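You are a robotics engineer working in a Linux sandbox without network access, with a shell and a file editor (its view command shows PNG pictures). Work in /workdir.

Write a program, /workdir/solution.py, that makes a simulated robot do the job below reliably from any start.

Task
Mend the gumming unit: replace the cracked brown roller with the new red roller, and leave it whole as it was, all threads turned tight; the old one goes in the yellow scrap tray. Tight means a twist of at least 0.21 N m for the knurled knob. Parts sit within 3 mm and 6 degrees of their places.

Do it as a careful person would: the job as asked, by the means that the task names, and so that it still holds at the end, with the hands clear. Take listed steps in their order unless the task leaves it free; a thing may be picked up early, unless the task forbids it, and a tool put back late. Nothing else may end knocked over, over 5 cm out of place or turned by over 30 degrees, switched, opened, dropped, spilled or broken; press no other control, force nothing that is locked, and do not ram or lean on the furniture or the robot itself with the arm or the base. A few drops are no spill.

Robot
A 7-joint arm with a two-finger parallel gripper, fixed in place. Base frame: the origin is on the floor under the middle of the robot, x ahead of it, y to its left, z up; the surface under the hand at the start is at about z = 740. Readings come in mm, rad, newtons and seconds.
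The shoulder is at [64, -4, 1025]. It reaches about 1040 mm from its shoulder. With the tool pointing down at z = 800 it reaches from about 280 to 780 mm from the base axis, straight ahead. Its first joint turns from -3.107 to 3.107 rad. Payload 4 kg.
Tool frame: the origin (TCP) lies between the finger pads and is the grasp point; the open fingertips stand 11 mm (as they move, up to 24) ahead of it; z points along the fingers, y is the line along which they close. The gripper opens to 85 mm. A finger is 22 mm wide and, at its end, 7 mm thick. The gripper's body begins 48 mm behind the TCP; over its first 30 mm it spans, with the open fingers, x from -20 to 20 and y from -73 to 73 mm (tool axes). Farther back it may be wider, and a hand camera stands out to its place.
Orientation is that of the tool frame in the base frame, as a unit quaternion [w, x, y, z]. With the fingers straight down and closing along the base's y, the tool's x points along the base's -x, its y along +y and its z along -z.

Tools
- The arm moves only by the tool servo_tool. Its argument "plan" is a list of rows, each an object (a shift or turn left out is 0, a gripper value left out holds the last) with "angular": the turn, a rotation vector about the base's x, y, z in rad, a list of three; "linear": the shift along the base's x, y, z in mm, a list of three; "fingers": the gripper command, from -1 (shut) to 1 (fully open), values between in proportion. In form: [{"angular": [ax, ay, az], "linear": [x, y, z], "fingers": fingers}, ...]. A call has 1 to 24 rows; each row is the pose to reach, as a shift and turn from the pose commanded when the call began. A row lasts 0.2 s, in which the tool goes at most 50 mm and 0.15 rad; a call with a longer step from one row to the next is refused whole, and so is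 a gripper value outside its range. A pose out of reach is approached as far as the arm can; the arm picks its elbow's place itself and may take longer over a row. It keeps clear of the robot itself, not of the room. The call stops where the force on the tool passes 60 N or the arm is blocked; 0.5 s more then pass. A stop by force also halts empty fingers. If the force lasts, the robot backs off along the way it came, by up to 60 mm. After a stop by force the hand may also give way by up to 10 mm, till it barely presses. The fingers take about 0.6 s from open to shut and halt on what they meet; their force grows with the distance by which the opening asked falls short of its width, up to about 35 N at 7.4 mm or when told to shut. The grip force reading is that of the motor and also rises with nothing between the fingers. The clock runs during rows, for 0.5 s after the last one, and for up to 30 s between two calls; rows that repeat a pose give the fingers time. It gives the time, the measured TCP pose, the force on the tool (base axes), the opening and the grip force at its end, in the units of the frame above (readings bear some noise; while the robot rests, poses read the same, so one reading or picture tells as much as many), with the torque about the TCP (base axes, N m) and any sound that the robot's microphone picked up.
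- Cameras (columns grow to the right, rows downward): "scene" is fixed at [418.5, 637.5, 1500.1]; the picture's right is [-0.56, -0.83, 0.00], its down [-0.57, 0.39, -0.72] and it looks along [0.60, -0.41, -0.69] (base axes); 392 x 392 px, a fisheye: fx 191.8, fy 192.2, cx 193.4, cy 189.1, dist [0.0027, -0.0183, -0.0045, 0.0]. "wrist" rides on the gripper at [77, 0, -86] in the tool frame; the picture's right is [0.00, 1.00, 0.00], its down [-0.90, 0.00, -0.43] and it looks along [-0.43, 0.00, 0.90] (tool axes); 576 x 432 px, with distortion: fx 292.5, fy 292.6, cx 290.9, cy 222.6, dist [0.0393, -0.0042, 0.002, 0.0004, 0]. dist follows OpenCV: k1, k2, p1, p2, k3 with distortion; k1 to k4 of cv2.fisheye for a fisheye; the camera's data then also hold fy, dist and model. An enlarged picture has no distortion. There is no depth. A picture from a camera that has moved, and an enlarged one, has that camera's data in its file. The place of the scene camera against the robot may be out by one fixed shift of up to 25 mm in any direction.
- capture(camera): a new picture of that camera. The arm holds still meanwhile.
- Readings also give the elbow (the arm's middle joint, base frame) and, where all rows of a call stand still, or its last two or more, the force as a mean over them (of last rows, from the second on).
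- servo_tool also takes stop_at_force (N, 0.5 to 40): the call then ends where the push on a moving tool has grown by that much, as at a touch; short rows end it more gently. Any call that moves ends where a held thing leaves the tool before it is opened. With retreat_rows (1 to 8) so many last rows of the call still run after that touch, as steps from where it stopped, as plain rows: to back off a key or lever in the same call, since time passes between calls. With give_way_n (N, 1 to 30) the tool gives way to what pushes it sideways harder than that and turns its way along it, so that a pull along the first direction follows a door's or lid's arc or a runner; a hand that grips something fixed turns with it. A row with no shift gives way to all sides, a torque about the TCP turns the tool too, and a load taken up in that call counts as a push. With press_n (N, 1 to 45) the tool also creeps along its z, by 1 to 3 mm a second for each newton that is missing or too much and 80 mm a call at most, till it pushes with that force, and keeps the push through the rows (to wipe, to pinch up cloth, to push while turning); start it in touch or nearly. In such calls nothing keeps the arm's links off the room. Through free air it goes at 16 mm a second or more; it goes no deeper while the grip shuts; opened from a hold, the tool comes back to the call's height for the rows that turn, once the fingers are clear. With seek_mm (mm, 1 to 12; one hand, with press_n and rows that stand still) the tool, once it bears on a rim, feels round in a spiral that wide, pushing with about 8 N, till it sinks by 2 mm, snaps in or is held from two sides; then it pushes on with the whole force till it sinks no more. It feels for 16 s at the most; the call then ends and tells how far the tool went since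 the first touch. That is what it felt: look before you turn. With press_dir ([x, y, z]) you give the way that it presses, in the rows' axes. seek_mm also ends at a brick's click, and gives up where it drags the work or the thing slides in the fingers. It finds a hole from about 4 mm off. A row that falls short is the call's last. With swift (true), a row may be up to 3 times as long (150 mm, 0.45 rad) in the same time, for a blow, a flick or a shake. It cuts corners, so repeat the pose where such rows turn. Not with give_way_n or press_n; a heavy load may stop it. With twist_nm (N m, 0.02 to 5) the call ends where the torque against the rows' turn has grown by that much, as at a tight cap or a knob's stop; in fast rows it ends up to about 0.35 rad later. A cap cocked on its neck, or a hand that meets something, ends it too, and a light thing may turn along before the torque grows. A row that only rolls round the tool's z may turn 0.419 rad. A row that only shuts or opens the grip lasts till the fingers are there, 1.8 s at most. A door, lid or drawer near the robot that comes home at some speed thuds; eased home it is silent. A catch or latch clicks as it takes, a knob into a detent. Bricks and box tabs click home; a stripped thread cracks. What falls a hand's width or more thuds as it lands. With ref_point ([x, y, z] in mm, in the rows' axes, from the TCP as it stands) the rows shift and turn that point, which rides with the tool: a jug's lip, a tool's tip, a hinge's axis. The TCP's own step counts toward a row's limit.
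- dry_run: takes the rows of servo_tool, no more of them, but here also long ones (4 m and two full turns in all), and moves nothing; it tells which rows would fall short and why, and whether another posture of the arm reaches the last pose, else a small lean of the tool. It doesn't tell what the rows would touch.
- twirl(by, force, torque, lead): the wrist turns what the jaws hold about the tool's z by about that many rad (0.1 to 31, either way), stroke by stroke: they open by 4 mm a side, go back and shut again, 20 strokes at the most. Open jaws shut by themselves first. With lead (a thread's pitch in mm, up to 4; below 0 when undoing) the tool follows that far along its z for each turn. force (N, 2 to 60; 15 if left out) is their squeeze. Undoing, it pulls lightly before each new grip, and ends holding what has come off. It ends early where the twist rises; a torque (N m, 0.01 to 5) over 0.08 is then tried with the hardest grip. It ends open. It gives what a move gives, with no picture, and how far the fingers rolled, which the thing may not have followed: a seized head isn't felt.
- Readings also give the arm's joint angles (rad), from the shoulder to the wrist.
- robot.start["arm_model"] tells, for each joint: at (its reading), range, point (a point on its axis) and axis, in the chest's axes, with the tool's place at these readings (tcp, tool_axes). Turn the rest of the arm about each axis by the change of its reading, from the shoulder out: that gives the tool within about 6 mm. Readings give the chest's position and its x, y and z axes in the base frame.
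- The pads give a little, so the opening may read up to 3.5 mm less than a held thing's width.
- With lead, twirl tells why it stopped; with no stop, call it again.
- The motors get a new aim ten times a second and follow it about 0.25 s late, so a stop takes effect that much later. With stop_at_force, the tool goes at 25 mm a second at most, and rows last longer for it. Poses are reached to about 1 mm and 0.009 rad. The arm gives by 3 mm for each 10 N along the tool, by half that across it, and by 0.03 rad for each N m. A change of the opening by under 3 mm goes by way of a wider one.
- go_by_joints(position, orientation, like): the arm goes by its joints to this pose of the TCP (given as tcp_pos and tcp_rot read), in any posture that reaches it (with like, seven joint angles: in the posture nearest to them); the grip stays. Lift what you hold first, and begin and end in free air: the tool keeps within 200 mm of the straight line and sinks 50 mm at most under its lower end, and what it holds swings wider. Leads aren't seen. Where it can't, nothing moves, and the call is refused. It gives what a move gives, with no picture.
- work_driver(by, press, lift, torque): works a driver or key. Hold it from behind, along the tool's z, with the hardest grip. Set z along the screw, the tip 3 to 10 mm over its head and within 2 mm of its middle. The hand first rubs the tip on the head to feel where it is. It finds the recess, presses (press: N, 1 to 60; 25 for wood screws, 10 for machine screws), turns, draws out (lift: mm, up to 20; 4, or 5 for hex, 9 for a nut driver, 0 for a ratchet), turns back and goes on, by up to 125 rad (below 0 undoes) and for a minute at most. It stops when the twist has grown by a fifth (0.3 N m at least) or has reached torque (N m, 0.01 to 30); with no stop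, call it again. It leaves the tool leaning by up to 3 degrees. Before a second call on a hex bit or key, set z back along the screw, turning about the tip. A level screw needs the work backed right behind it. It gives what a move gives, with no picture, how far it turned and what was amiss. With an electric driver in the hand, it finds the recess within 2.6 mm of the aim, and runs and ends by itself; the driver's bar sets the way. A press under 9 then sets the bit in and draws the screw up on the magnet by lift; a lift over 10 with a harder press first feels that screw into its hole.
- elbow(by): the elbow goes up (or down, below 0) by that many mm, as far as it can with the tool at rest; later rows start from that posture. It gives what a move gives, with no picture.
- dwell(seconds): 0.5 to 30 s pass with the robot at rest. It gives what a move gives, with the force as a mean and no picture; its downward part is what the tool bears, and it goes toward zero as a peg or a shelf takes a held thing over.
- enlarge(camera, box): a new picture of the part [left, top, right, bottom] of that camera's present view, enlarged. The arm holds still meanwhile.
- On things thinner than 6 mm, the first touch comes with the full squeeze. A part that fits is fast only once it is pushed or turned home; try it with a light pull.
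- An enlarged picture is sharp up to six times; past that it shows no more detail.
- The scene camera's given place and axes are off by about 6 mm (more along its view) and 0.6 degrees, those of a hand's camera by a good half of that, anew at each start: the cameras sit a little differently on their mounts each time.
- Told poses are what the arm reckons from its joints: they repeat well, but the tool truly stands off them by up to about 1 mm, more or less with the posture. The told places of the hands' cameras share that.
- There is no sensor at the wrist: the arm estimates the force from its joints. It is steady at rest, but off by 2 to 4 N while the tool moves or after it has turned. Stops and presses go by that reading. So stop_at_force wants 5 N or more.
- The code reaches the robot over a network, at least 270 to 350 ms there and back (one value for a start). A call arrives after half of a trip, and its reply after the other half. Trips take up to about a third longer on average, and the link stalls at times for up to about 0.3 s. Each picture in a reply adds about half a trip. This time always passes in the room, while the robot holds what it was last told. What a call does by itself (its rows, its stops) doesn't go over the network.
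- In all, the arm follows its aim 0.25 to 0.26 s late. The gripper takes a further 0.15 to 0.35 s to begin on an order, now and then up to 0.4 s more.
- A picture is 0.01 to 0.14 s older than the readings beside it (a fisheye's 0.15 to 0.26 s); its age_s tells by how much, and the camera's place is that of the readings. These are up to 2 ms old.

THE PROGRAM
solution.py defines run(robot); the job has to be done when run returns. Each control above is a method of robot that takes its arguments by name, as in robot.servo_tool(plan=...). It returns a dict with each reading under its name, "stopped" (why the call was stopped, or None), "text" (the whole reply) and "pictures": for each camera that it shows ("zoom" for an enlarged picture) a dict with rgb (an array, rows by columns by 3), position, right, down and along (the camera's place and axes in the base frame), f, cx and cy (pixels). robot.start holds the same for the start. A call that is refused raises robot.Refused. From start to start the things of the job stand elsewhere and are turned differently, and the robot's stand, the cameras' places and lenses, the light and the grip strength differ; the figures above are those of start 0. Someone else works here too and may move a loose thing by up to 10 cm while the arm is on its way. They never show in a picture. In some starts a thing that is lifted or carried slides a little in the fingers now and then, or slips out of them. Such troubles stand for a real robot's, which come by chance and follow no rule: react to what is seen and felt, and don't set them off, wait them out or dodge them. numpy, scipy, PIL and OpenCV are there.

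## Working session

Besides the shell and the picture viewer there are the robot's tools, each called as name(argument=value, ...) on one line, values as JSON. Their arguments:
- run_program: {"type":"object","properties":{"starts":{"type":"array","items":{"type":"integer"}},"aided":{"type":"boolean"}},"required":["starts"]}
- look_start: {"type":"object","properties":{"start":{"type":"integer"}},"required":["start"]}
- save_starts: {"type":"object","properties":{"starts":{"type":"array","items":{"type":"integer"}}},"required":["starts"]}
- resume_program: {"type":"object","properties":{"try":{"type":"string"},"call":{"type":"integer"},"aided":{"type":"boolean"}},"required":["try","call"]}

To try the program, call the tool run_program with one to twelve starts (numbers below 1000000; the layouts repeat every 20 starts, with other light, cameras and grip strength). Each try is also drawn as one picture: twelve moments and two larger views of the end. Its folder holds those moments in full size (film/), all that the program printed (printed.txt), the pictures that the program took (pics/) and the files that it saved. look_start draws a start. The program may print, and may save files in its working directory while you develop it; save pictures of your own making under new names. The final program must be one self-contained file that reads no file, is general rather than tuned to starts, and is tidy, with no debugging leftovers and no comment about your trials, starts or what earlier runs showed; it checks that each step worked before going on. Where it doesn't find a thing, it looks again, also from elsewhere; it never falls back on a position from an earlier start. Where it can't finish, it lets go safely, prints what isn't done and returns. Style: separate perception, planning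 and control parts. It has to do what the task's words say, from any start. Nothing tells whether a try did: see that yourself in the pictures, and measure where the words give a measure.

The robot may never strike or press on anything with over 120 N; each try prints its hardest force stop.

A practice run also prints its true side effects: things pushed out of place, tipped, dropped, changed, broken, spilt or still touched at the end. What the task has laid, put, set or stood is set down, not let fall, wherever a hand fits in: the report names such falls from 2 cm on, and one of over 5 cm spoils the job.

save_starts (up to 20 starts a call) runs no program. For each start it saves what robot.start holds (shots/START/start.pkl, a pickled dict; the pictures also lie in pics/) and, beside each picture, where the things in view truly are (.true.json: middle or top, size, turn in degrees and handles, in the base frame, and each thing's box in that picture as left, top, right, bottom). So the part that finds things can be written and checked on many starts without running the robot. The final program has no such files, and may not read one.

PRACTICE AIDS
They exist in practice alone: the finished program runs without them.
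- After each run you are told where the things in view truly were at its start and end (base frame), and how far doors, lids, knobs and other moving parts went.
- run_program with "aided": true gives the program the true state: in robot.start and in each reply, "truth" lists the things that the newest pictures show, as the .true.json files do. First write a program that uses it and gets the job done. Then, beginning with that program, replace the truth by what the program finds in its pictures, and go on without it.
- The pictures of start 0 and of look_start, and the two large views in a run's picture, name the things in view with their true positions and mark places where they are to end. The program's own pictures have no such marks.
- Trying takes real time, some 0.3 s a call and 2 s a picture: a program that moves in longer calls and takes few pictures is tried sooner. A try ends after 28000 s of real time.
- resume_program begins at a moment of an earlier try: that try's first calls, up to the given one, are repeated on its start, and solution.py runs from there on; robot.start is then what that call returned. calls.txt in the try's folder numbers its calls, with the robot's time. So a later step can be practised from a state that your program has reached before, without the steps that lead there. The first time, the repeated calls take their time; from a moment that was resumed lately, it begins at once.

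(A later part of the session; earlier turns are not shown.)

```bash
cd /workdir && cat src/p2_perception*
```

```text
# ======================================================================================
# Perception: coarse finding by colour, then fitting the parts' edges to the pictures
# ======================================================================================

PICTURE_SIZE = np.array([576, 432])

# Limits of hue (degrees) and the least saturation.
COLOURS = {"red": (-14, 14, 0.24), "brown": (10, 38, 0.24), "yellow": (36, 66, 0.5), "blue": (178, 236, 0.28)}
FAIR_SUPPORT, GOOD_SUPPORT = 0.48, 0.62
ARM_SLACK = 1.0                                 # how far the tool may stand off its told pose, from view to view
PLAY = np.array([4, 1, 3, 0, 0.06, 0.01])       # how far a part may shift and tip in the fingers, in the tool's axes


def camera_pose(picture):
    u, _, vt = np.linalg.svd(np.array([picture["right"], picture["down"], picture["along"]]).T)
    return Pose(picture["position"], u @ vt)


def has_colour(rgb, colour):
    hue, saturation, value = np.moveaxis(cv2.cvtColor(rgb / 255, cv2.COLOR_RGB2HSV), 2, 0)
    if colour == "grey":
        return saturation * value < 0.23
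    first, last, least = COLOURS[colour]
    return ((hue - first) % 360 < last - first) & (saturation > least) & (value > 0.12)


class View:
    """An undistorted wrist picture, with the poses of camera and tool and the fingers' opening."""

    def __init__(self, picture, camera, tool, opening):
        self.camera, self.tool, self.opening = camera, tool, opening
        self.focal, self.centre = picture["f"], np.array([picture["cx"], picture["cy"]])
        self.rgb = cv2.GaussianBlur(np.asarray(picture["rgb"], np.float32), (0, 0), 1.0)
        self.size = np.array(self.rgb.shape[1::-1])

    def project(self, points, camera=None):
        local = (camera or self.camera).local(points)
        return self.centre + self.focal * local[..., :2] / np.maximum(local[..., 2:], 1.0)

    def level_point(self, z, below_axis=0.0):
        """Where the line of sight, or one that much lower in the picture, meets a level plane."""
        ray = self.camera.R @ (0, below_axis, 1)
        return self.camera.p + ray * (z - self.camera.p[2]) / ray[2]

    def along_sight(self, pose, z):
        """The pose, moved along its line of sight to that height."""
        ray = pose.p - self.camera.p
        return pose.shifted(ray * (z - pose.p[2]) / ray[2])

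    def sample(self, pixels):
        x, y = np.moveaxis(pixels.astype(np.float32), -1, 0)
        return cv2.remap(self.rgb, x, y, cv2.INTER_LINEAR, borderMode=cv2.BORDER_REPLICATE)

    def shows(self, points, screens=()):
        """Which points are in the picture, and hidden neither by the fingers nor by the screens."""
        pixels = self.project(points)
        shown = ((pixels > 3) & (pixels < self.size - 4)).all(axis=1) & (self.camera.local(points)[:, 2] > 20)
        for body in [Body(fingers(self.opening), self.tool), *screens]:
            shown[shown] = ~body.hides(self.camera.p, points[shown])
        return shown


class TopView:
    """A picture laid flat on a level plane, so that sizes can be read from it."""

    CELL, HALF = 2.0, 520.0

    def __init__(self, view, z, screens=()):
        self.origin, self.z = view.level_point(z)[:2] - self.HALF, z
        steps = np.arange(0, 2 * self.HALF, self.CELL)
        grid = np.dstack([*np.meshgrid(self.origin[0] + steps, self.origin[1] + steps), np.full((len(steps),) * 2, z)])
        self.rgb = view.sample(view.project(grid))
        coarse = grid[1::2, 1::2]
        shown = view.shows(coarse.reshape(-1, 3), screens).reshape(coarse.shape[:2])
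        self.shown = ndimage.binary_erosion(np.kron(shown, np.ones((2, 2), bool)), iterations=2)

    def patches(self, colour, length, width):
        """Level poses (x along the long side) of the patches of a colour whose size is within the limits."""
        mask = has_colour(self.rgb, colour) & self.shown
        mask = ndimage.binary_opening(ndimage.binary_closing(mask, iterations=2), iterations=2)
        contours, _ = cv2.findContours(mask.astype(np.uint8), cv2.RETR_EXTERNAL, cv2.CHAIN_APPROX_NONE)
        found = []
        for contour in contours:
            middle, sides, angle = cv2.minAreaRect(contour)
            long, short = (max(sides) + 1) * self.CELL, (min(sides) + 1) * self.CELL
            if length[0] <= long <= length[1] and width[0] <= short <= width[1]:
                yaw = np.radians(angle + (90 if sides[1] > sides[0] else 0))
                found.append(Pose.level([*(self.origin + np.array(middle) * self.CELL), self.z], yaw))
        return found

    def bare_bench(self):
        r, g, b = np.moveaxis(self.rgb, 2, 0)
        green = self.shown & (g > 1.04 * r) & (g > b)
        bench = np.median(self.rgb[green if green.sum() > 500 else self.shown], axis=0)
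        relative = (self.rgb + 1) / (bench + 1)
        level = relative.mean(axis=2)
        bare = (np.abs(np.log(relative / level[..., None])).max(axis=2) < 0.065) & (level > 0.5) & (level < 1.7)
        glare = (g > 245) & (g > r - 3) & (bench[1] > 200)
        return ndimage.binary_closing(bare | glare) & self.shown

    def room_map(self):
        """A function that tells for points how far the bench round them is seen to be bare."""
        room = ndimage.distance_transform_edt(self.bare_bench()) * self.CELL

        def room_at(points):
            index = np.clip(np.round((points[..., :2] - self.origin) / self.CELL).astype(int), 0, len(room) - 1)
            return room[index[..., 1], index[..., 0]]
        return room_at


class EdgeSamples:
    """The visible edge points of some bodies in one view, and the picture's edges near each of them."""

    STEP = 0.5

    def __init__(self, view, bodies, screens, limit=900):
        self.view = view
        eye = view.camera.p
        depth = np.clip(np.linalg.norm(bodies[0].pose.p - eye), 90, None)
        found = [body.edges(eye, np.clip(7 * depth / view.focal, 1.0, 2.9)) for body in bodies]
        points, directions = (np.vstack(column) for column in zip(*found))
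        sight = (eye - points) / np.linalg.norm(eye - points, axis=1, keepdims=True)
        keep = np.flatnonzero(view.shows(points + 1.2 * sight, [*bodies, *screens]))
        keep = keep[np.linspace(0, len(keep) - 1, min(limit, len(keep))).astype(int)]
        self.points, self.pixels = points[keep], view.project(points[keep])
        along = view.project(self.points + 0.1 * directions[keep]) - self.pixels
        self.along = along / (np.linalg.norm(along, axis=1, keepdims=True) + 1e-9)
        self.normals = self.along[:, ::-1] * (-1, 1)
        self.scale = view.focal / np.median(view.camera.local(self.points)[:, 2]) if len(keep) else 1.0

    def slopes(self, pivot):
        """Pixels across each edge per unit of the body's six freedoms and of the camera's six."""
        columns = []
        sizes = np.tile([0.1] * 3 + [1e-3] * 3, 2)
        for step in np.diag(sizes):
            moved = self.view.project(pivot.nudged(step[:6])(pivot.local(self.points)), self.view.camera.nudged(step[6:]))
            columns.append(((moved - self.pixels) * self.normals).sum(axis=1))
        return np.array(columns).T / sizes

    def peaks(self, reach):
        """Offsets across each edge within reach pixels, and how clear an edge the picture has there (0 to 1)."""
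        offsets = np.arange(-np.ceil(reach) - 1, np.ceil(reach) + 1.1, self.STEP)
        across = self.pixels[:, None] + offsets[:, None] * self.normals[:, None]
        profile = np.mean([self.view.sample(across + slide * self.along[:, None]) for slide in (-2, 0, 2)], axis=0)
        slope = np.linalg.norm(profile[:, 2:] - profile[:, :-2], axis=2)
        before, here, after = slope[:, :-2], slope[:, 1:-1], slope[:, 2:]
        fine = 0.5 * self.STEP * (after - before) / np.maximum(2 * here - before - after, 1e-6)
        is_peak = (here > before) & (here >= after)
        return offsets[2:-2] + fine * is_peak, is_peak * np.clip((here - 2.5) / 6, 0, 1)

    def nearest(self, reach):
        offsets, clarity = self.peaks(reach)
        merit = clarity * np.exp(-2 * (offsets / reach) ** 2)
        best = np.arange(len(merit)), merit.argmax(axis=1)
        return offsets[best], clarity[best]

    def support(self):
        """The share of the points that lie on an edge in the picture. Each direction counts alike, glare not at all."""
        if len(self.points) < 25:
            return 0.0
        offsets, clarity = self.nearest(3)
        on_edge = (clarity > 0.15) & (np.abs(offsets) < max(1.2, 0.3 * self.scale))
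        telling = on_edge | (self.view.sample(self.pixels[None])[0].min(axis=1) < 245)
        weights = telling / np.maximum(((self.normals @ self.normals.T) ** 8).mean(axis=1), 0.15)
        return float(np.average(on_edge, weights=weights)) if telling.sum() >= 25 else 0.0


@dataclass
class Fit:
    pose: Pose
    support: float
    mount_shift: Pose


def fit_edges(views, model, guess, spread, screens=(), mount_spread=(0,) * 6):
    """The pose near the guess at which the model (bodies placed about that pose) matches the views best.

    spread tells how far off the guess may be, along and about its own axes; 0 holds a freedom fixed.
    With mount_spread, the camera's place on the hand is corrected too.
    """
    # The unknowns, each in units of its spread: six of the body, six of the mount, and a shift for each view.
    spread = np.r_[spread, mount_spread, np.full(3 * len(views), ARM_SLACK * (len(views) > 1))]
    count, cameras = len(spread), [view.camera for view in views]
    mixes = [(np.eye(12, count) + np.eye(12, 3, -6) @ np.eye(3, count, 12 + 3 * i)) * spread for i in range(len(views))]

    def sample(x):
        pose, samples = guess.nudged((x * spread)[:6]), []
        for view, camera, mix in zip(views, cameras, mixes):
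            view.camera = camera.nudged((mix @ x)[6:])
            edges = EdgeSamples(view, placed(model, pose), screens)
            if len(edges.points) >= 25:
                samples.append((edges, edges.slopes(pose) @ mix))
        return samples

    def best_trials(samples, width):
        trials = np.random.default_rng(0).uniform(-1, 1, (1500, 12)) @ np.eye(12, count) * (spread > 0)
        trials[0], trials[1:300] = 0, trials[1:300] / 3
        score = np.zeros(len(trials))
        for edges, slopes in samples:
            _, clarity = edges.peaks(1.5 * width * edges.scale + 2)
            blur = max(1.0, width * edges.scale / 8) / edges.STEP
            near = np.minimum(ndimage.gaussian_filter1d(clarity, blur, axis=1) * blur * 2.5, 1)
            index = np.round(trials @ slopes.T / edges.STEP).astype(int) + near.shape[1] // 2
            score += near[np.arange(len(near)), np.clip(index, 0, near.shape[1] - 1)].mean(axis=1)
        chosen = []
        for trial in trials[np.argsort(-score)[:60]]:
            if all(np.abs(trial - other).max() > 0.5 for other in chosen):
                chosen.append(trial)
        return chosen[:3]

    def improve(x, samples, reach):
        rows = []
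        for edges, slopes in samples:
            pixels = max(2.0, reach * edges.scale)
            offsets, clarity = edges.nearest(pixels)
            noise = (0.4 + 0.1 * edges.scale) * np.sqrt(max(1, len(offsets) / 100))
            rows.append(np.c_[slopes, offsets, clarity / noise ** 2, np.full(len(offsets), pixels / 3)])
        rows = np.vstack(rows)
        slopes, (offsets, weight, tolerance) = rows[:, :count], rows[:, count:].T
        step = np.zeros(count)
        for _ in range(6):
            weighted = slopes.T * (weight / (1 + ((offsets - slopes @ step) / tolerance) ** 2))
            step = np.linalg.solve(weighted @ slopes + np.eye(count), weighted @ offsets - x)
        return x + step

    def refine(x, width):
        for reach in np.geomspace(max(width / 2.5, 0.8), 0.6, 5):
            samples = sample(x)
            x = improve(x, samples, reach) if samples else x
        support = sum(edges.support() for edges, _ in sample(x)) / len(views)
        return Fit(guess.nudged((x * spread)[:6]), support, Pose().nudged((x * spread)[6:12]))

    best, first = Fit(guess, 0.0, Pose()), sample(np.zeros(count))
    if first:
        width = max(np.percentile(np.linalg.norm(slopes, axis=1), 80) / edges.scale for edges, slopes in first)
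        best = max((refine(trial, width) for trial in best_trials(first, width)), key=lambda fit: fit.support)
    for view, camera in zip(views, cameras):
        view.camera = camera
    return best


def scan_edges(view, model, guess, reach, swing, step=3.5):
    """The level poses, within reach and swing of the guess, at which most of the model's edges meet an edge."""
    angles = np.arange(8) * np.pi / 8
    dx, dy = (cv2.Sobel(view.rgb, cv2.CV_32F, *order) / 8 for order in ((1, 0), (0, 1)))
    slopes = np.array([np.linalg.norm(dx * np.cos(angle) + dy * np.sin(angle), axis=2) for angle in angles])
    cell = int(step * view.focal / np.linalg.norm(guess.p - view.camera.p)) | 1
    clarity = ndimage.maximum_filter(np.clip((slopes - np.roll(slopes, 4, axis=0) - 2) / 8, 0, 1), (1, cell, cell))
    clarity = clarity - 0.7 * ndimage.uniform_filter(clarity, (1, 6 * cell, 6 * cell))
    steps = np.arange(-reach, reach, step)
    shifts = np.dstack([*np.meshgrid(steps, steps), np.zeros((len(steps),) * 2)])
    extent = np.linalg.norm(model[0].wire()[:, :2], axis=1).max()
    yaws = np.linspace(-swing, swing, 1 + int(2 * swing * extent / step))
    scores = np.zeros((len(yaws), len(steps), len(steps)))
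    for score, yaw in zip(scores, yaws):
        edges = EdgeSamples(view, placed(model, guess.turned(yaw)), (), limit=140)
        if len(edges.points) >= 25:
            bins = np.round(np.arctan2(edges.normals[:, 1], edges.normals[:, 0]) * 8 / np.pi).astype(int) % 8
            pixels = np.round(view.project(edges.points + shifts[:, :, None])).astype(int)
            inside = ((pixels >= 0) & (pixels < view.size)).all(axis=-1)
            score[:] = (clarity[bins, pixels[..., 1] * inside, pixels[..., 0] * inside] * inside).mean(axis=-1)
    best = scores.max(axis=0)
    tops = np.argwhere((best == ndimage.maximum_filter(best, 5)) & (best > 0.1))
    tops = sorted(map(tuple, tops), key=lambda top: -best[top])[:12]
    return [guess.turned(yaws[scores[:, row, column].argmax()]).shifted(shifts[row, column]) for row, column in tops]


def colour_share(view, body, colour, screens):
    """How much of the middle of the body's picture has that colour."""
    wire = body.wire()
    points = wire.mean(axis=0) + 0.65 * (wire - wire.mean(axis=0))
    points = points[view.shows(points, screens)]
    return has_colour(view.sample(view.project(points)[None]), colour).mean() if len(points) else 0.0


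def measure(views, scene, thing, guess, spread, kind=None, least=FAIR_SUPPORT):
    """The fit of a thing near the guess, or None where the pictures do not bear it out."""
    model, screens = [kind.at(Pose())] if kind else scene.model(thing), scene.screens(thing, views[0])
    fit = fit_edges(views, model, guess, spread, screens)
    body = placed(model, fit.pose)[0]
    coloured = thing not in scene.parts or max(colour_share(view, body, thing.colour, screens) for view in views) > 0.4
    return fit if fit.support >= least and coloured else None


def measure_grip(view, scene):
    """The held part's pose in the tool's axes, or None where the picture does not tell."""
    for play in (PLAY, 3.5 * PLAY * (1, 0.3, 1, 0, 1, 1)):
        fit = fit_edges([view], [scene.held.kind.at(scene.grip)], view.tool, play)
        if fit.support >= 0.7:
            return view.tool.inverse() @ fit.pose @ scene.grip
    return None


def spot_unit(view, scene):
    """The pose of the whole unit, by its blue roller and by the side that its knobs are on; a list of one or none."""
    def knob_support(frame):
        knobs = [knob.kind.at(frame @ knob.seat) for knob in scene.knobs]
        return EdgeSamples(view, knobs, placed(scene.model(scene.frame), frame)).support()

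    seat = scene.upper.seat
    patches = TopView(view, scene.bench + seat.p[2]).patches(scene.upper.colour, *ROLLER_KIND.patch)
    guesses = [patch.turned(yaw) @ seat.inverse() for patch in patches for yaw in ALONG]
    fits = [measure([view], scene, scene.frame, guess, (14, 14, 5, 0, 0, 0.06)) for guess in guesses]
    return sorted((fit.pose for fit in fits if fit), key=knob_support)[-1:]


def roller_patches(view, scene, roller):
    return TopView(view, scene.bench + 40).patches(roller.colour, *ROLLER_KIND.patch)


def first_guesses(view, scene, thing):
    """Rough poses of a thing in a wide view, each with how far off it may be."""
    kind, guesses = thing.kinds[0], []
    if kind is TRAY_KIND:
        for patch in TopView(view, scene.bench + 22).patches(thing.colour, *kind.patch):
            guesses.append((patch.at_height(scene.bench), (14, 14, 3, 0, 0, 0.05)))
    elif kind is ROLLER_KIND:
        for patch in roller_patches(view, scene, thing):
            guesses += [(view.along_sight(patch, scene.bench + z), (20, 12, 10, 0, 0, 0.06)) for z in (22, 48, 76, 106)]
        if thing is scene.old:
            guesses += [(scene.tray.pose @ Pose((0, y, TRAY_FLOOR + kind.rest)), (20, 14, 3, 0, 0, 0.1)) for y in (-22, 0, 22)]
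    else:
        middle = Pose.level(view.level_point(scene.bench, -0.15), thing.pose.yaw)
        model = scene.model(thing) if thing is scene.frame else [kind.at(Pose())]
        twins = [scene.pose_of(part).p for part in scene.parts if part.kinds == thing.kinds and part is not thing]
        poses = scan_edges(view, model, middle, 180, kind.swing)
        if kind is KNOB_KIND:
            poses += scan_edges(view, model, scene.frame.pose @ thing.seat.shifted((-STUD_X, 0, 0)), 40, 0)[:1]
        for pose in poses:
            if all(np.linalg.norm(pose.p - twin) > 12 for twin in twins):
                guesses.append((pose, (4, 4, 2, 0, 0, 0.06 * (kind.swing > 0))))
    if thing.seat and kind is not ROLLER_KIND:
        for height in np.arange(0, kind.entry - thing.seat.p[2] + 4, 7):
            guesses.append(((scene.frame.pose @ thing.seat).raised(height), (2, 2, 4, 0, 0.1, 0)))
    return guesses


def sightings(view, scene, thing):
    """The poses at which a wide view seems to show a thing, the likeliest first."""
    if thing is scene.frame:
        unmoved = thing.pose and measure([view], scene, thing, thing.pose, thing.kind.doubt, least=0.72)
        if unmoved or not thing.pose:
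            return [unmoved.pose] if unmoved else spot_unit(view, scene)
    kind, screens = thing.kinds[0], scene.screens(thing, view)
    guesses = [(pose, spread) for pose, spread in first_guesses(view, scene, thing)
               if view.shows(kind.at(pose).wire(), screens).mean() > 0.5]
    fits = [measure([view], scene, thing, *guess, None if thing is scene.frame else kind) for guess in guesses]
    likely = [fit.pose for fit in sorted((fit for fit in fits if fit), key=lambda fit: -fit.support)]
    if kind is ROLLER_KIND:
        likely += roller_patches(view, scene, thing)
    poses = []
    for pose in likely:
        if all(np.linalg.norm((pose.p - other.p)[:2]) > (45 if kind is ROLLER_KIND else 20) for other in poses):
            reversed_ = thing.pose and abs(wrap(pose.yaw - thing.pose.yaw)) > np.pi / 2
            poses.append(pose.turned(np.pi) if reversed_ else pose)
    return poses


def fit_colour(views, colour, guess):
    """The rough pose, at any slant, at which a roller near the guess covers its colour best in all the views."""
    masks = [cv2.GaussianBlur(np.float32(has_colour(view.rgb, colour)), (0, 0), 3) for view in views]
    inner = [(x, y) for x in range(-80, 81, 20) for y in (-13, 0, 13)]
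    outer = [(x, y) for x in range(-80, 81, 20) for y in (-24, 24)] + [(x, y) for x in (-106, 106) for y in (-9, 0, 9)]
    along, across = np.array(inner + outer).T[..., None, None]
    signs = np.r_[np.ones(len(inner)), -np.ones(len(outer))]
    random = np.random.default_rng(0)
    mean, spread = np.r_[guess.p, guess.yaw, 0], np.diag([25, 25, 35, 0.25, 0.45]) ** 2
    for _ in range(9):
        trials = random.multivariate_normal(mean, spread, 2500)
        middle, (yaw, slant) = trials[:, :3], trials[:, 3:].T
        axis = np.c_[np.cos(yaw) * np.cos(slant), np.sin(yaw) * np.cos(slant), -np.sin(slant)]
        score = 0
        for view, mask in zip(views, masks):
            side = np.cross(axis, middle - view.camera.p)
            pixels = view.project(middle + along * axis + across * side / np.linalg.norm(side, axis=1, keepdims=True))
            score = score + signs @ cv2.remap(mask, *np.float32(np.moveaxis(pixels, -1, 0)), cv2.INTER_LINEAR)
        best = trials[np.argsort(-score)[:80]]
        mean, spread = best.mean(axis=0), 1.5 * np.cov(best.T)
    return Pose(mean[:3], turn(UP * mean[3]) @ turn((0, mean[4], 0)))


def identify(views, scene, part, sighting):
    """Which way up a sighted part lies and its pose, from views of two sides; None if it is not that part."""
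    found = []
    for kind in part.kinds:
        floor = scene.bench + kind.rest
        guesses = [sighting.levelled().turned(yaw).at_height(max(sighting.p[2], floor + 3)) for yaw in kind.trials]
        if kind is ROLLER_KIND:
            guesses.append(fit_colour(views, part.colour, sighting))
        for guess in guesses:
            fit = measure(views, scene, part, guess, kind.scope, kind, GOOD_SUPPORT)
            if fit and fit.pose.p[2] > floor - 4.5:
                pose = fit.pose if fit.pose.tilt > 0.05 else fit.pose.levelled()
                found.append((fit.support, kind, pose if pose.p[2] > floor + 3 else pose.at_height(floor)))
    return max(found, key=lambda entry: entry[0])[1:] if found else None
```

```bash
cd /workdir && cat src/p3_planning* src/p4_control*
```

```text
# ======================================================================================
# Planning: reach, viewpoints, grasps and free places on the bench
# ======================================================================================

SHOULDER = np.array([60.0, 0.0, 1025.0])
REACH = (275.0, 708.0)          # of the wrist from the shoulder
ROLL_STEP = 16.0                # how far a fingertip can roll a roller in one go
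CRUISE = 165.0                  # TCP over the bench: whatever it holds passes over the unit


def azimuth_of(point):
    return np.arctan2(point[1] - SHOULDER[1], point[0] - SHOULDER[0])


def wrist_of(tool):
    return tool((0, 0, -WRIST_BACK))


def outward(pose):
    """Of the two directions along the pose's x, the one that points away from the robot."""
    azimuth = azimuth_of(pose.p)
    return azimuth + wrap(2 * (pose.yaw - azimuth)) / 2


def strain(tool):
    """How awkward a tool pose is for the arm, there and at cruising height above it; infinite out of reach."""
    spans = [np.linalg.norm(wrist_of(pose) - SHOULDER) for pose in (tool, tool.at_height(BENCH_Z + CRUISE))]
    twist = abs(wrap(heading_of(tool.R) - azimuth_of(wrist_of(tool))))
    margin = min(min(spans) - REACH[0], REACH[1] - max(spans))
    return np.inf if margin < 0 or twist > 2.6 else (twist / 2) ** 2 + 2 * max(0, 1 - margin / 40)


def viewpoint(target, distance, heading, pitch, above_axis=0.25):
    """The tool pose that shows the target from a distance, above the picture's middle and so clear of the fingers."""
    R = stance(heading, pitch)
    sight = CAMERA_MOUNT((0, -distance * np.sin(above_axis), distance * np.cos(above_axis)))
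    tool = Pose(np.asarray(target) - R @ sight, R)
    arm = wrist_of(tool) - SHOULDER
    out = np.hypot(*arm[:2])
    allowed = np.clip(out, REACH[0], np.sqrt((REACH[1] - 15) ** 2 - arm[2] ** 2))
    return tool.shifted(np.r_[arm[:2] * (allowed / out - 1), 0])


def sweep_view(azimuth):
    return Pose(SHOULDER + (470 * np.cos(azimuth), 470 * np.sin(azimuth), 135), stance(azimuth, 0.4))


def survey_view(frame):
    return viewpoint(Pose.level(frame.p, outward(frame))((-50, 0, 0)), 520, outward(frame), 0.3, 0.12)


def lookouts(centre, azimuth):
    """Wide views: of the bench round the centre, if there is one, and then of all the bench within reach."""
    if centre is not None:
        around = Pose.level((*centre[:2], BENCH_Z), azimuth_of(centre))
        for shift, distance in (((0, 0), 400), ((-70, 0), 520), ((0, 200), 450), ((0, -200), 450)):
            yield viewpoint(around((*shift, 0)), distance, around.yaw, 0.3, 0.15)
    for angle in np.array([0, 0.65, 1.3, -0.65, -1.3]) * (1 if azimuth > 0 else -1):
        yield sweep_view(angle)


def calibration_views(frame):
    """Tool poses that show the unit from three sides and each of its ends from near by, with the span to be shown."""
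    ahead = outward(frame)
    views = [((0, 0, 80), 300, -1.57, 0.0), ((0, -CHEEK_Y, 90), 180, 0, 0.3), ((0, 0, 80), 280, 0, 0.0),
             ((0, CHEEK_Y, 90), 180, 0, 0.0), ((0, 0, 80), 300, 1.57, 0.3)]
    return [(viewpoint(frame(target), distance, ahead + heading, pitch), frame(target), 200 if distance > 200 else 65)
            for target, distance, heading, pitch in views]


def inspection_views(point):
    """Tool poses that show a point slantwise from the left and from the right."""
    return [viewpoint(point, 400 - 0.6 * (point[2] - BENCH_Z), azimuth_of(point) + side * 1.1, 0.0, 0.05) for side in SIDES]


def in_work_area(frame, point):
    """Whether a point is on the unit's side of the robot, and not far behind the unit or out of reach."""
    ahead = Pose.level(frame.p, outward(frame))
    depth = ahead.local(point)[0]
    return ahead.local(SHOULDER)[0] + 180 < depth < 190 and np.linalg.norm((point - SHOULDER)[:2]) < 850


def hand_clears(tool, opening, obstacles, margin):
    body = Body(hand(opening), tool)
    wire = body.wire()
    near = [obstacle for obstacle in obstacles if np.linalg.norm(obstacle.pose.p - tool.p) < 450]
    return all(min(obstacle.distance(wire).min(), body.distance(obstacle.wire()).min()) >= margin for obstacle in near)


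def low_points(grasp, tool):
    """Those points of the open hand that come near the bench, in the axes of the thing that it takes there."""
    points = Body(hand(grasp.opening), tool).wire()[::5]
    return points[points[:, 2] < 42]


def crowding(tool, opening, room_at):
    """0 where the open fingertips come down on bare bench; else 1, and as much again for the share that does not."""
    points = [(x, side * (opening / 2 + y), fingertip(opening)) for x in (-11, 0, 11) for y in (0, 8) for side in SIDES]
    covered = room_at(tool(points)) == 0
    return covered.any() + covered.mean()


def choose_grasp(scene, part, grasps, target=None, room_at=None):
    """The grasp that suits where the part is, and the target if there is one; or None. It keeps the part's way round."""
    source = scene.pose_of(part)

    def cost(grasp):
        tool = source @ grasp.pose
        arrivals = (strain(target.turned(yaw) @ grasp.after) + (yaw != 0) for yaw in part.kind.turns) if target else [0]
        doubt = part.missed.count(grasp) + (crowding(tool, grasp.opening, room_at) if room_at else 0)
        return strain(tool) + min(arrivals) + grasp.cost + 5 * doubt

    def has_room(grasp):
        if part.place:
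            return grasp in part.kind.plain_grasps
        return hand_clears(source @ grasp.pose, grasp.opening, scene.others(part), 2)

    return next((grasp for grasp in sorted(grasps, key=cost) if cost(grasp) < np.inf and has_room(grasp)), None)


def choose_tip(scene, part, room_at):
    """A grasp for tipping a fallen part where it lies, or None."""
    body = part.kind.at(part.pose)

    def has_room(grasp):
        points = part.pose(low_points(grasp, grasp.pose))
        return grasp not in part.missed and strain(part.pose @ grasp.pose) < 1.5 \
            and (room_at(points[body.distance(points) > 25]) > 0).all()

    return choose_grasp(scene, part, [grasp for grasp in part.kind.tips if has_room(grasp)]) if scene.lies_free(part) else None


def choose_roll(scene, part, room_at):
    """For a roller that lies beside something: the shut hand's pose on top of it, and the way to roll it; or None."""
    pose, obstacles = part.pose.levelled(), scene.others(part)
    top = pose.p + UP * (ROLLER_RADIUS + fingertip(0))
    tool = min((Pose(top, stance(pose.yaw + heading)) for heading in ACROSS), key=strain)
    if pose.p[2] > scene.bench + ROLLER_RADIUS + 4 or strain(tool) == np.inf or not hand_clears(tool, 0, obstacles, 2):
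        return None
    options = []
    for side in SIDES:
        way = side * pose.R[:, 1]
        room = room_at(pose([(x, side * 65, 0) for x in range(-100, 101, 25)]))
        outline = part.kind.at(pose.shifted(2 * ROLL_STEP * way)).wire()
        if (room > 0).mean() > 0.7 and all(body.distance(outline).min() > 5 for body in obstacles):
            options.append((room.mean(), way))
    return (tool, max(options, key=lambda option: option[0])[1]) if options else None


def choose_pull(scene, part, room_at):
    """For a roller that is hemmed in: a grasp near its end, and the shift that brings its middle there; or None."""
    obstacles = scene.others(part)
    for grasp in sorted(END_GRASPS, key=lambda g: g.cost + strain(part.pose @ g.pose) + 5 * part.missed.count(g)):
        way = part.pose.levelled().R[:, 0] * np.sign(grasp.pose.p[0])
        shift = way * (abs(grasp.pose.p[0]) + 30)
        tools = [part.pose.shifted(shift * share) @ grasp.pose for share in (0, 0.5, 1)]
        track = part.pose.p + 130 * way + np.outer(np.linspace(0.2, 1, 9), shift - 19 * way)
        if (room_at(track) > 0).all() and all(strain(tool) < np.inf for tool in tools) \
                and all(hand_clears(tool, grasp.opening, obstacles, 2) for tool in tools):
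            return grasp, shift
    return None


def choose_turn(kind, target, grip):
    """The turn about the vertical with which a held part is best set at the target."""
    return min(kind.turns, key=lambda yaw: strain(target.turned(yaw) @ grip.inverse()) + (yaw != 0))


def choose_spot(scene, part, room_at, grasps):
    """A place on the bare bench where one of the grasps can set the part down and its next step can begin, or None."""
    kind = grasps[0].tips_to or part.kind
    ahead = Pose.level(scene.frame.pose.p, outward(scene.frame.pose))
    wish = part.spot.p if part.spot else ahead((-150, 1.4 * ahead.local(scene.frame.pose(part.seat.p))[1], 0))
    taken = scene.others(part) + [other.kind.at(other.spot) for other in scene.parts if other.spot and other is not part]
    grid = ahead([(u, v, kind.rest) for u in range(-240, 30, 10) for v in range(-420, 421, 10)])
    uses = [[(tool, grasp.opening, low_points(grasp, tool)) for grasp, tool in choices]
            for choices in ([(g, g.after) for g in grasps], [(g, g.pose) for g in kind.tips or kind.plain_grasps])]

    def usable(pose, tool, opening, low):
        return strain(pose @ tool) < 1.5 and room_at(pose(low)).min() > 6 and hand_clears(pose @ tool, opening, taken, 12)

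    options = []
    square = (scene.frame.pose @ part.seat).yaw
    for cost, yaw in ((0, 0), (40, np.pi / 2), (40, -np.pi / 2), (60, np.pi)):
        pose = Pose.level((0, 0, 0), square + yaw)
        outline = kind.at(pose).wire()[::3]
        for point in grid[room_at(grid[:, None] + outline).min(axis=1) > 28]:
            options.append((np.linalg.norm(point - wish) + cost, pose.shifted(point), outline + point))
    for _, pose, outline in sorted(options, key=lambda option: option[0]):
        if all(body.distance(outline).min() > 32 for body in taken) \
                and all(any(usable(pose, *use) for use in choices) for choices in uses):
            return pose
    return None


# ======================================================================================
# Control: moving the arm and pointing its camera
# ======================================================================================

STILL = np.zeros(3)


class Trouble(Exception):
    """A step did not work."""


class OutOfReach(Trouble):
    """The arm met nothing, but could not get to a pose."""


class NotFound(Trouble):
    """A search of the whole bench has come to nothing."""


class Arm:
    """Absolute moves on top of the robot's relative ones."""

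    def __init__(self, robot):
        self.robot, self.reading = robot, robot.start
        self.aim, self.aim_samples = self.pose, 1
        self.load = 0.0     # the opening at which it holds a part, or 0

    @property
    def pose(self):
        w, x, y, z = self.reading["tcp_rot"]
        return Pose(self.reading["tcp_pos"], Rotation.from_quat([x, y, z, w]).as_matrix())

    @property
    def opening(self):
        return self.reading["gripper_width"]

    @property
    def wrist_joint(self):
        return self.reading["joint angles"][6]

    @property
    def is_wound_up(self):
        """Whether the upper arm has turned so far about itself that the first joint may come to its end."""
        return abs(self.reading["joint angles"][2]) > 1.7

    def forget_aim(self):
        self.aim, self.aim_samples = self.pose, 1

    def servo(self, steps, **options):
        """Runs steps of (shift, turn, opening or None) from the present aim; tells whether they ran to the end."""
        plan = [{"linear": [float(v) for v in shift], "angular": [float(v) for v in angle]} for shift, angle, _ in steps]
        for row, (_, _, opening) in zip(plan, steps):
            if opening is not None:
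                row["fingers"] = float(np.clip(opening / 42.5 - 1, -1, 1))
        self.reading = self.robot.servo_tool(plan=plan, **options)
        shift, angle, _ = steps[-1]
        goal = Pose(self.aim.p + shift, turn(angle) @ self.aim.R)
        stopped = self.reading["stopped"]
        arrived = not stopped and np.linalg.norm(goal.p - self.pose.p) < 5 and \
            np.linalg.norm(turn_vector(goal.R @ self.pose.R.T)) < 0.05
        if arrived:
            self.aim = goal
        elif stopped and "row's line" in stopped and np.linalg.norm(shift) > 0 and np.linalg.norm(angle) < 0.02:
            line = shift / np.linalg.norm(shift)
            self.aim = self.aim.shifted(line * ((self.pose.p - self.aim.p) @ line))
        else:
            self.forget_aim()
        if self.load and (self.opening < self.load - 6 or "left the tool" in (stopped or "")):
            self.load = 0.0
            raise Trouble("it slipped out of the fingers")
        return arrived

    def move(self, goal, step=45.0, opening=None, settle=0, **options):
        """A straight move, turning the way round that the wrist allows; tells whether it arrived."""
        start = self.aim
        free = azimuth_of(wrist_of(goal)) - azimuth_of(wrist_of(start)) - self.wrist_joint
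        swing = free + wrap(heading_of(goal.R) - heading_of(start.R) - free)
        lean = turn_vector(turn(-UP * swing) @ goal.R @ start.R.T)
        turning = abs(swing) + np.linalg.norm(lean)
        count = int(np.ceil(max(np.linalg.norm(goal.p - start.p) / step, turning / 0.14, 1)))
        path = [Pose(start.p + t * (goal.p - start.p), turn(UP * swing * t) @ turn(lean * t) @ start.R)
                for t in np.linspace(0, 1, count + 1)[1:]] + [goal] * settle
        rows = 20 if turning > 2.8 else 24
        for first in range(0, len(path), rows):
            steps = [(pose.p - self.aim.p, turn_vector(pose.R @ self.aim.R.T), opening)
                     for pose in path[first:first + rows]]
            if not self.servo(steps, **options):
                return False
        return True

    def fly(self, goal, opening=None, step=45.0, settle=2):
        """A move through free air. There the readings also tell where the aim really is."""
        for rest in (settle, 2):
            if self.move(goal, step, opening, rest):
                break
            if self.reading["stopped"]:
                raise Trouble(f"the arm was stopped: {self.reading['stopped']}")
        else:
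            raise OutOfReach(f"the arm does not reach {goal.p.round()}")
        if settle:
            self.aim_samples += 1
            gain = 1 / min(self.aim_samples, 3)
            self.aim = Pose(self.aim.p + gain * (self.pose.p - self.aim.p),
                            turn(gain * turn_vector(self.pose.R @ self.aim.R.T)) @ self.aim.R)

    def rise(self):
        if self.aim.p[2] < BENCH_Z + CRUISE - 4:
            self.fly(self.aim.at_height(BENCH_Z + CRUISE), step=30, settle=0)

    def travel(self, goal, opening=None):
        """Up to cruising height, across or round the robot's body, and down to the goal."""
        self.rise()
        swing = azimuth_of(goal.p) - azimuth_of(self.aim.p)
        if abs(swing) > 1.3:
            self.fly(Pose.level(SHOULDER, swing / 2) @ self.aim.shifted(-SHOULDER), opening, settle=0)
        if goal.p[2] < BENCH_Z + CRUISE - 4:
            self.fly(goal.at_height(BENCH_Z + CRUISE), opening, settle=0)
        self.fly(goal, opening)

    def feel(self, goal, force, step, near=0.0):
        """A slow move that ends at a touch; gives the distance left. A touch farther off than near is tried again."""
        left = np.inf
        for _ in range(6):
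            if self.move(goal, step, stop_at_force=force):
                return 0.0
            before, left = left, float(np.linalg.norm(goal.p - self.pose.p))
            if left < near or before - left < 1.0:
                break
        return left

    def grip(self, opening):
        self.load = 0.0
        self.servo([(STILL, STILL, opening)] * 2)

    def twirl(self, angle, torque):
        """Turns what is between the fingers along its thread; gives how far they rolled and why they stopped."""
        self.load = 0.0
        self.reading = self.robot.twirl(by=angle, force=30, torque=torque, lead=float(np.sign(angle)) * THREAD_PITCH)
        self.forget_aim()
        return abs(float(self.reading["fingers rolled"])), self.reading["stopped"] or ""

    def unwind(self, goal):
        """Goes to the goal with the elbow up and the wrist in the middle of its range."""
        x, y, z, w = (float(v) for v in Rotation.from_matrix(goal.R).as_quat())
        like = [float(azimuth_of(goal.p)), 0.3, 0.0, 1.5, 0.0, 1.2, 0.0]
        for _ in range(2):
            try:
                self.reading = self.robot.go_by_joints(position=goal.p.tolist(), orientation=[w, x, y, z], like=like)
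                return self.forget_aim()
            except self.robot.Refused:
                self.fly(goal)


class Eyes:
    """Points the wrist camera, and keeps the scene up to date with what it shows."""

    def __init__(self, arm, scene):
        self.arm, self.scene = arm, scene
        lens = arm.robot.start["pictures"]["wrist"]
        self.focal, self.centre = lens["f"], np.array([lens["cx"], lens["cy"]])
        self.told_mount, self.mount_error = arm.pose.inverse() @ camera_pose(lens), Pose()
        self.just_found = None      # the thing whose place has been searched out last

    def shoot(self, points=None, margin=0.0):
        """A picture, enlarged to what it shows of the points and a margin round them."""
        low, high = np.zeros(2), PICTURE_SIZE
        if points is not None:
            local = (self.arm.pose @ self.told_mount @ self.mount_error).local(points)
            depth = np.maximum(local[:, 2:], 30)
            pixels, rim = self.centre + self.focal * local[:, :2] / depth, self.focal * margin / depth
            low, high = (np.clip(v, 0, PICTURE_SIZE) for v in ((pixels - rim).min(0), (pixels + rim).max(0)))
            size = PICTURE_SIZE * np.clip(((high - low) / PICTURE_SIZE).max(), 0.22, 1)
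            low = np.clip((low + high - size) / 2, 0, PICTURE_SIZE - size)
            high = low + size
        box = [int(round(v)) for v in (*low, *high)]
        picture = self.arm.robot.enlarge(camera="wrist", box=box)["pictures"]["zoom"]
        told = camera_pose(picture)
        return View(picture, told @ self.mount_error, told @ self.told_mount.inverse(), self.arm.opening)

    def outline(self, thing, around=None, span=np.inf):
        """Points on the thing as it is thought to be, within a span of some point."""
        scene = self.scene
        pose = self.arm.pose @ scene.grip if thing is scene.held else scene.pose_of(thing)
        points = np.vstack([body.wire() for body in placed(scene.model(thing), pose)])
        return points if around is None else points[np.linalg.norm((points - around)[:, :2], axis=1) < span]

    def shoot_seat(self, part):
        """A picture of a part's seat, and of the part in the hand above it."""
        scene = self.scene
        points = self.outline(scene.frame, scene.frame.pose(part.seat.p), 200 if part.kind is ROLLER_KIND else 90)
        return self.shoot(np.vstack([points, self.outline(part)]) if scene.held else points, 8)

    def update(self, view, thing):
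        """Corrects the pose of a thing that is about where it is thought to be; tells whether it is."""
        scene = self.scene
        spread = (3, 2, 2, 0, 0, 0) if thing.place else thing.kind.doubt
        least = FAIR_SUPPORT if thing in (self.just_found, scene.tray) else GOOD_SUPPORT
        fit = measure([view], scene, thing, scene.pose_of(thing), spread, least=least)
        if fit and thing.place:
            thing.place = scene.frame.pose.inverse() @ fit.pose
        elif fit:
            thing.pose = fit.pose
        return bool(fit)

    def update_grip(self, view):
        self.scene.grip = measure_grip(view, self.scene) or self.scene.grip

    def follow(self, part):
        """Looks at a part from where the hand is, and for it if it is not there; tells whether it was there."""
        frame = self.scene.frame
        view = self.shoot_seat(part) if part.place else self.shoot(self.outline(part), 14)
        if part.place and not self.update(view, frame):
            self.search(frame)
        elif not self.update(view, part):
            self.search_part(part)
        else:
            return True
        return False

    def inspect(self, part, sighting):
        """Looks from two sides at what seemed to be the part; tells whether it is."""
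        views = []
        for tool in inspection_views(sighting.p):
            self.arm.travel(tool)
            views.append(self.shoot(part.kinds[0].at(sighting).wire(), 70 if part.kind is ROLLER_KIND else 22))
        found = identify(views, self.scene, part, sighting)
        if found:
            part.kind = found[0]
            self.scene.put(part, found[1])
        return bool(found)

    def look_out(self, thing, tool, refuted):
        """Looks for a thing from one place; tells whether it was found. Sightings refuted twice are passed over."""
        scene = self.scene
        self.arm.travel(tool, None if scene.held else 85)
        poses = sightings(self.shoot(), scene, thing)
        if poses and thing not in scene.parts:
            thing.pose = poses[0]
            return True
        poses = [pose for pose in poses if in_work_area(scene.frame.pose, pose.p)
                 and sum(np.linalg.norm(pose.p - point) < 15 for point in refuted) < 2]
        for pose in poses[:3]:
            refuted.append(pose.p)
            if self.inspect(thing, pose):
                return True
        return False

    def search(self, thing, first=None):
        """Looks for a thing from one place after another."""
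        arm, scene = self.arm, self.scene
        thing.pose, thing.place = scene.pose_of(thing), None
        known = thing.pose or scene.frame.pose
        tools = lookouts(known.p if known else None, azimuth_of(arm.aim.p))
        if arm.is_wound_up and not scene.held:
            arm.travel(sweep_view(azimuth_of(arm.aim.p)))
            arm.unwind(arm.aim)
        refuted = []
        for tool in [first, *tools] if first else tools:
            with suppress(OutOfReach):
                if self.look_out(thing, tool, refuted):
                    self.just_found = thing
                    return
        raise NotFound(f"the {thing.name} is nowhere to be seen")

    def search_part(self, part):
        """Looks for a part that has fallen or been moved, and first for the unit, which may have moved with it."""
        scene = self.scene
        part.pose, part.place, scene.lost = scene.pose_of(part), None, part
        self.search(scene.frame)
        self.search(part)
        scene.lost = None

    def calibrate(self):
        """Finds the camera's true place on the hand, and the unit's on the bench, from views all round the unit."""
        scene = self.scene
        views = []
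        for tool, target, span in calibration_views(scene.frame.pose):
            self.arm.travel(tool)
            views.append(self.shoot(self.outline(scene.frame, target, span), 14))
        model, pose, error = scene.model(scene.frame), scene.frame.pose.at_height(BENCH_Z), self.mount_error
        for share in (1, 0.3):
            fit = fit_edges(views, model, pose, share * np.array((9, 9, 0.8, 0, 0, 0.02)),
                            mount_spread=share * np.array((5, 5, 10, 0.012, 0.012, 0.012)))
            pose, error = fit.pose, error @ fit.mount_shift
            for view in views:
                view.camera = view.camera @ fit.mount_shift
        if fit.support < GOOD_SUPPORT:
            raise Trouble("the views of the unit do not agree")
        scene.frame.pose, scene.bench, self.mount_error = pose, pose.p[2], error

    def room_round(self, part):
        """Looks straight down on a loose part; gives the map of the room beside it."""
        self.arm.travel(viewpoint(part.pose.p, 420, outward(part.pose), 0.3, 0.14), 85)
        return TopView(self.shoot(), self.scene.bench).room_map()

    def survey(self):
        """Looks over the unit and the bench before it; gives the map of the room there."""
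        scene = self.scene
        self.arm.travel(survey_view(scene.frame.pose), None if scene.held else 85)
        view = self.shoot()
        if not measure([view], scene, scene.frame, scene.frame.pose, (3, 3, 3, 0, 0, 0.01), least=GOOD_SUPPORT):
            self.search(scene.frame, survey_view(scene.frame.pose))
            self.arm.travel(survey_view(scene.frame.pose))
            view = self.shoot()
        return TopView(view, scene.bench, scene.screens(scene.frame, view) if scene.held else ()).room_map()
```

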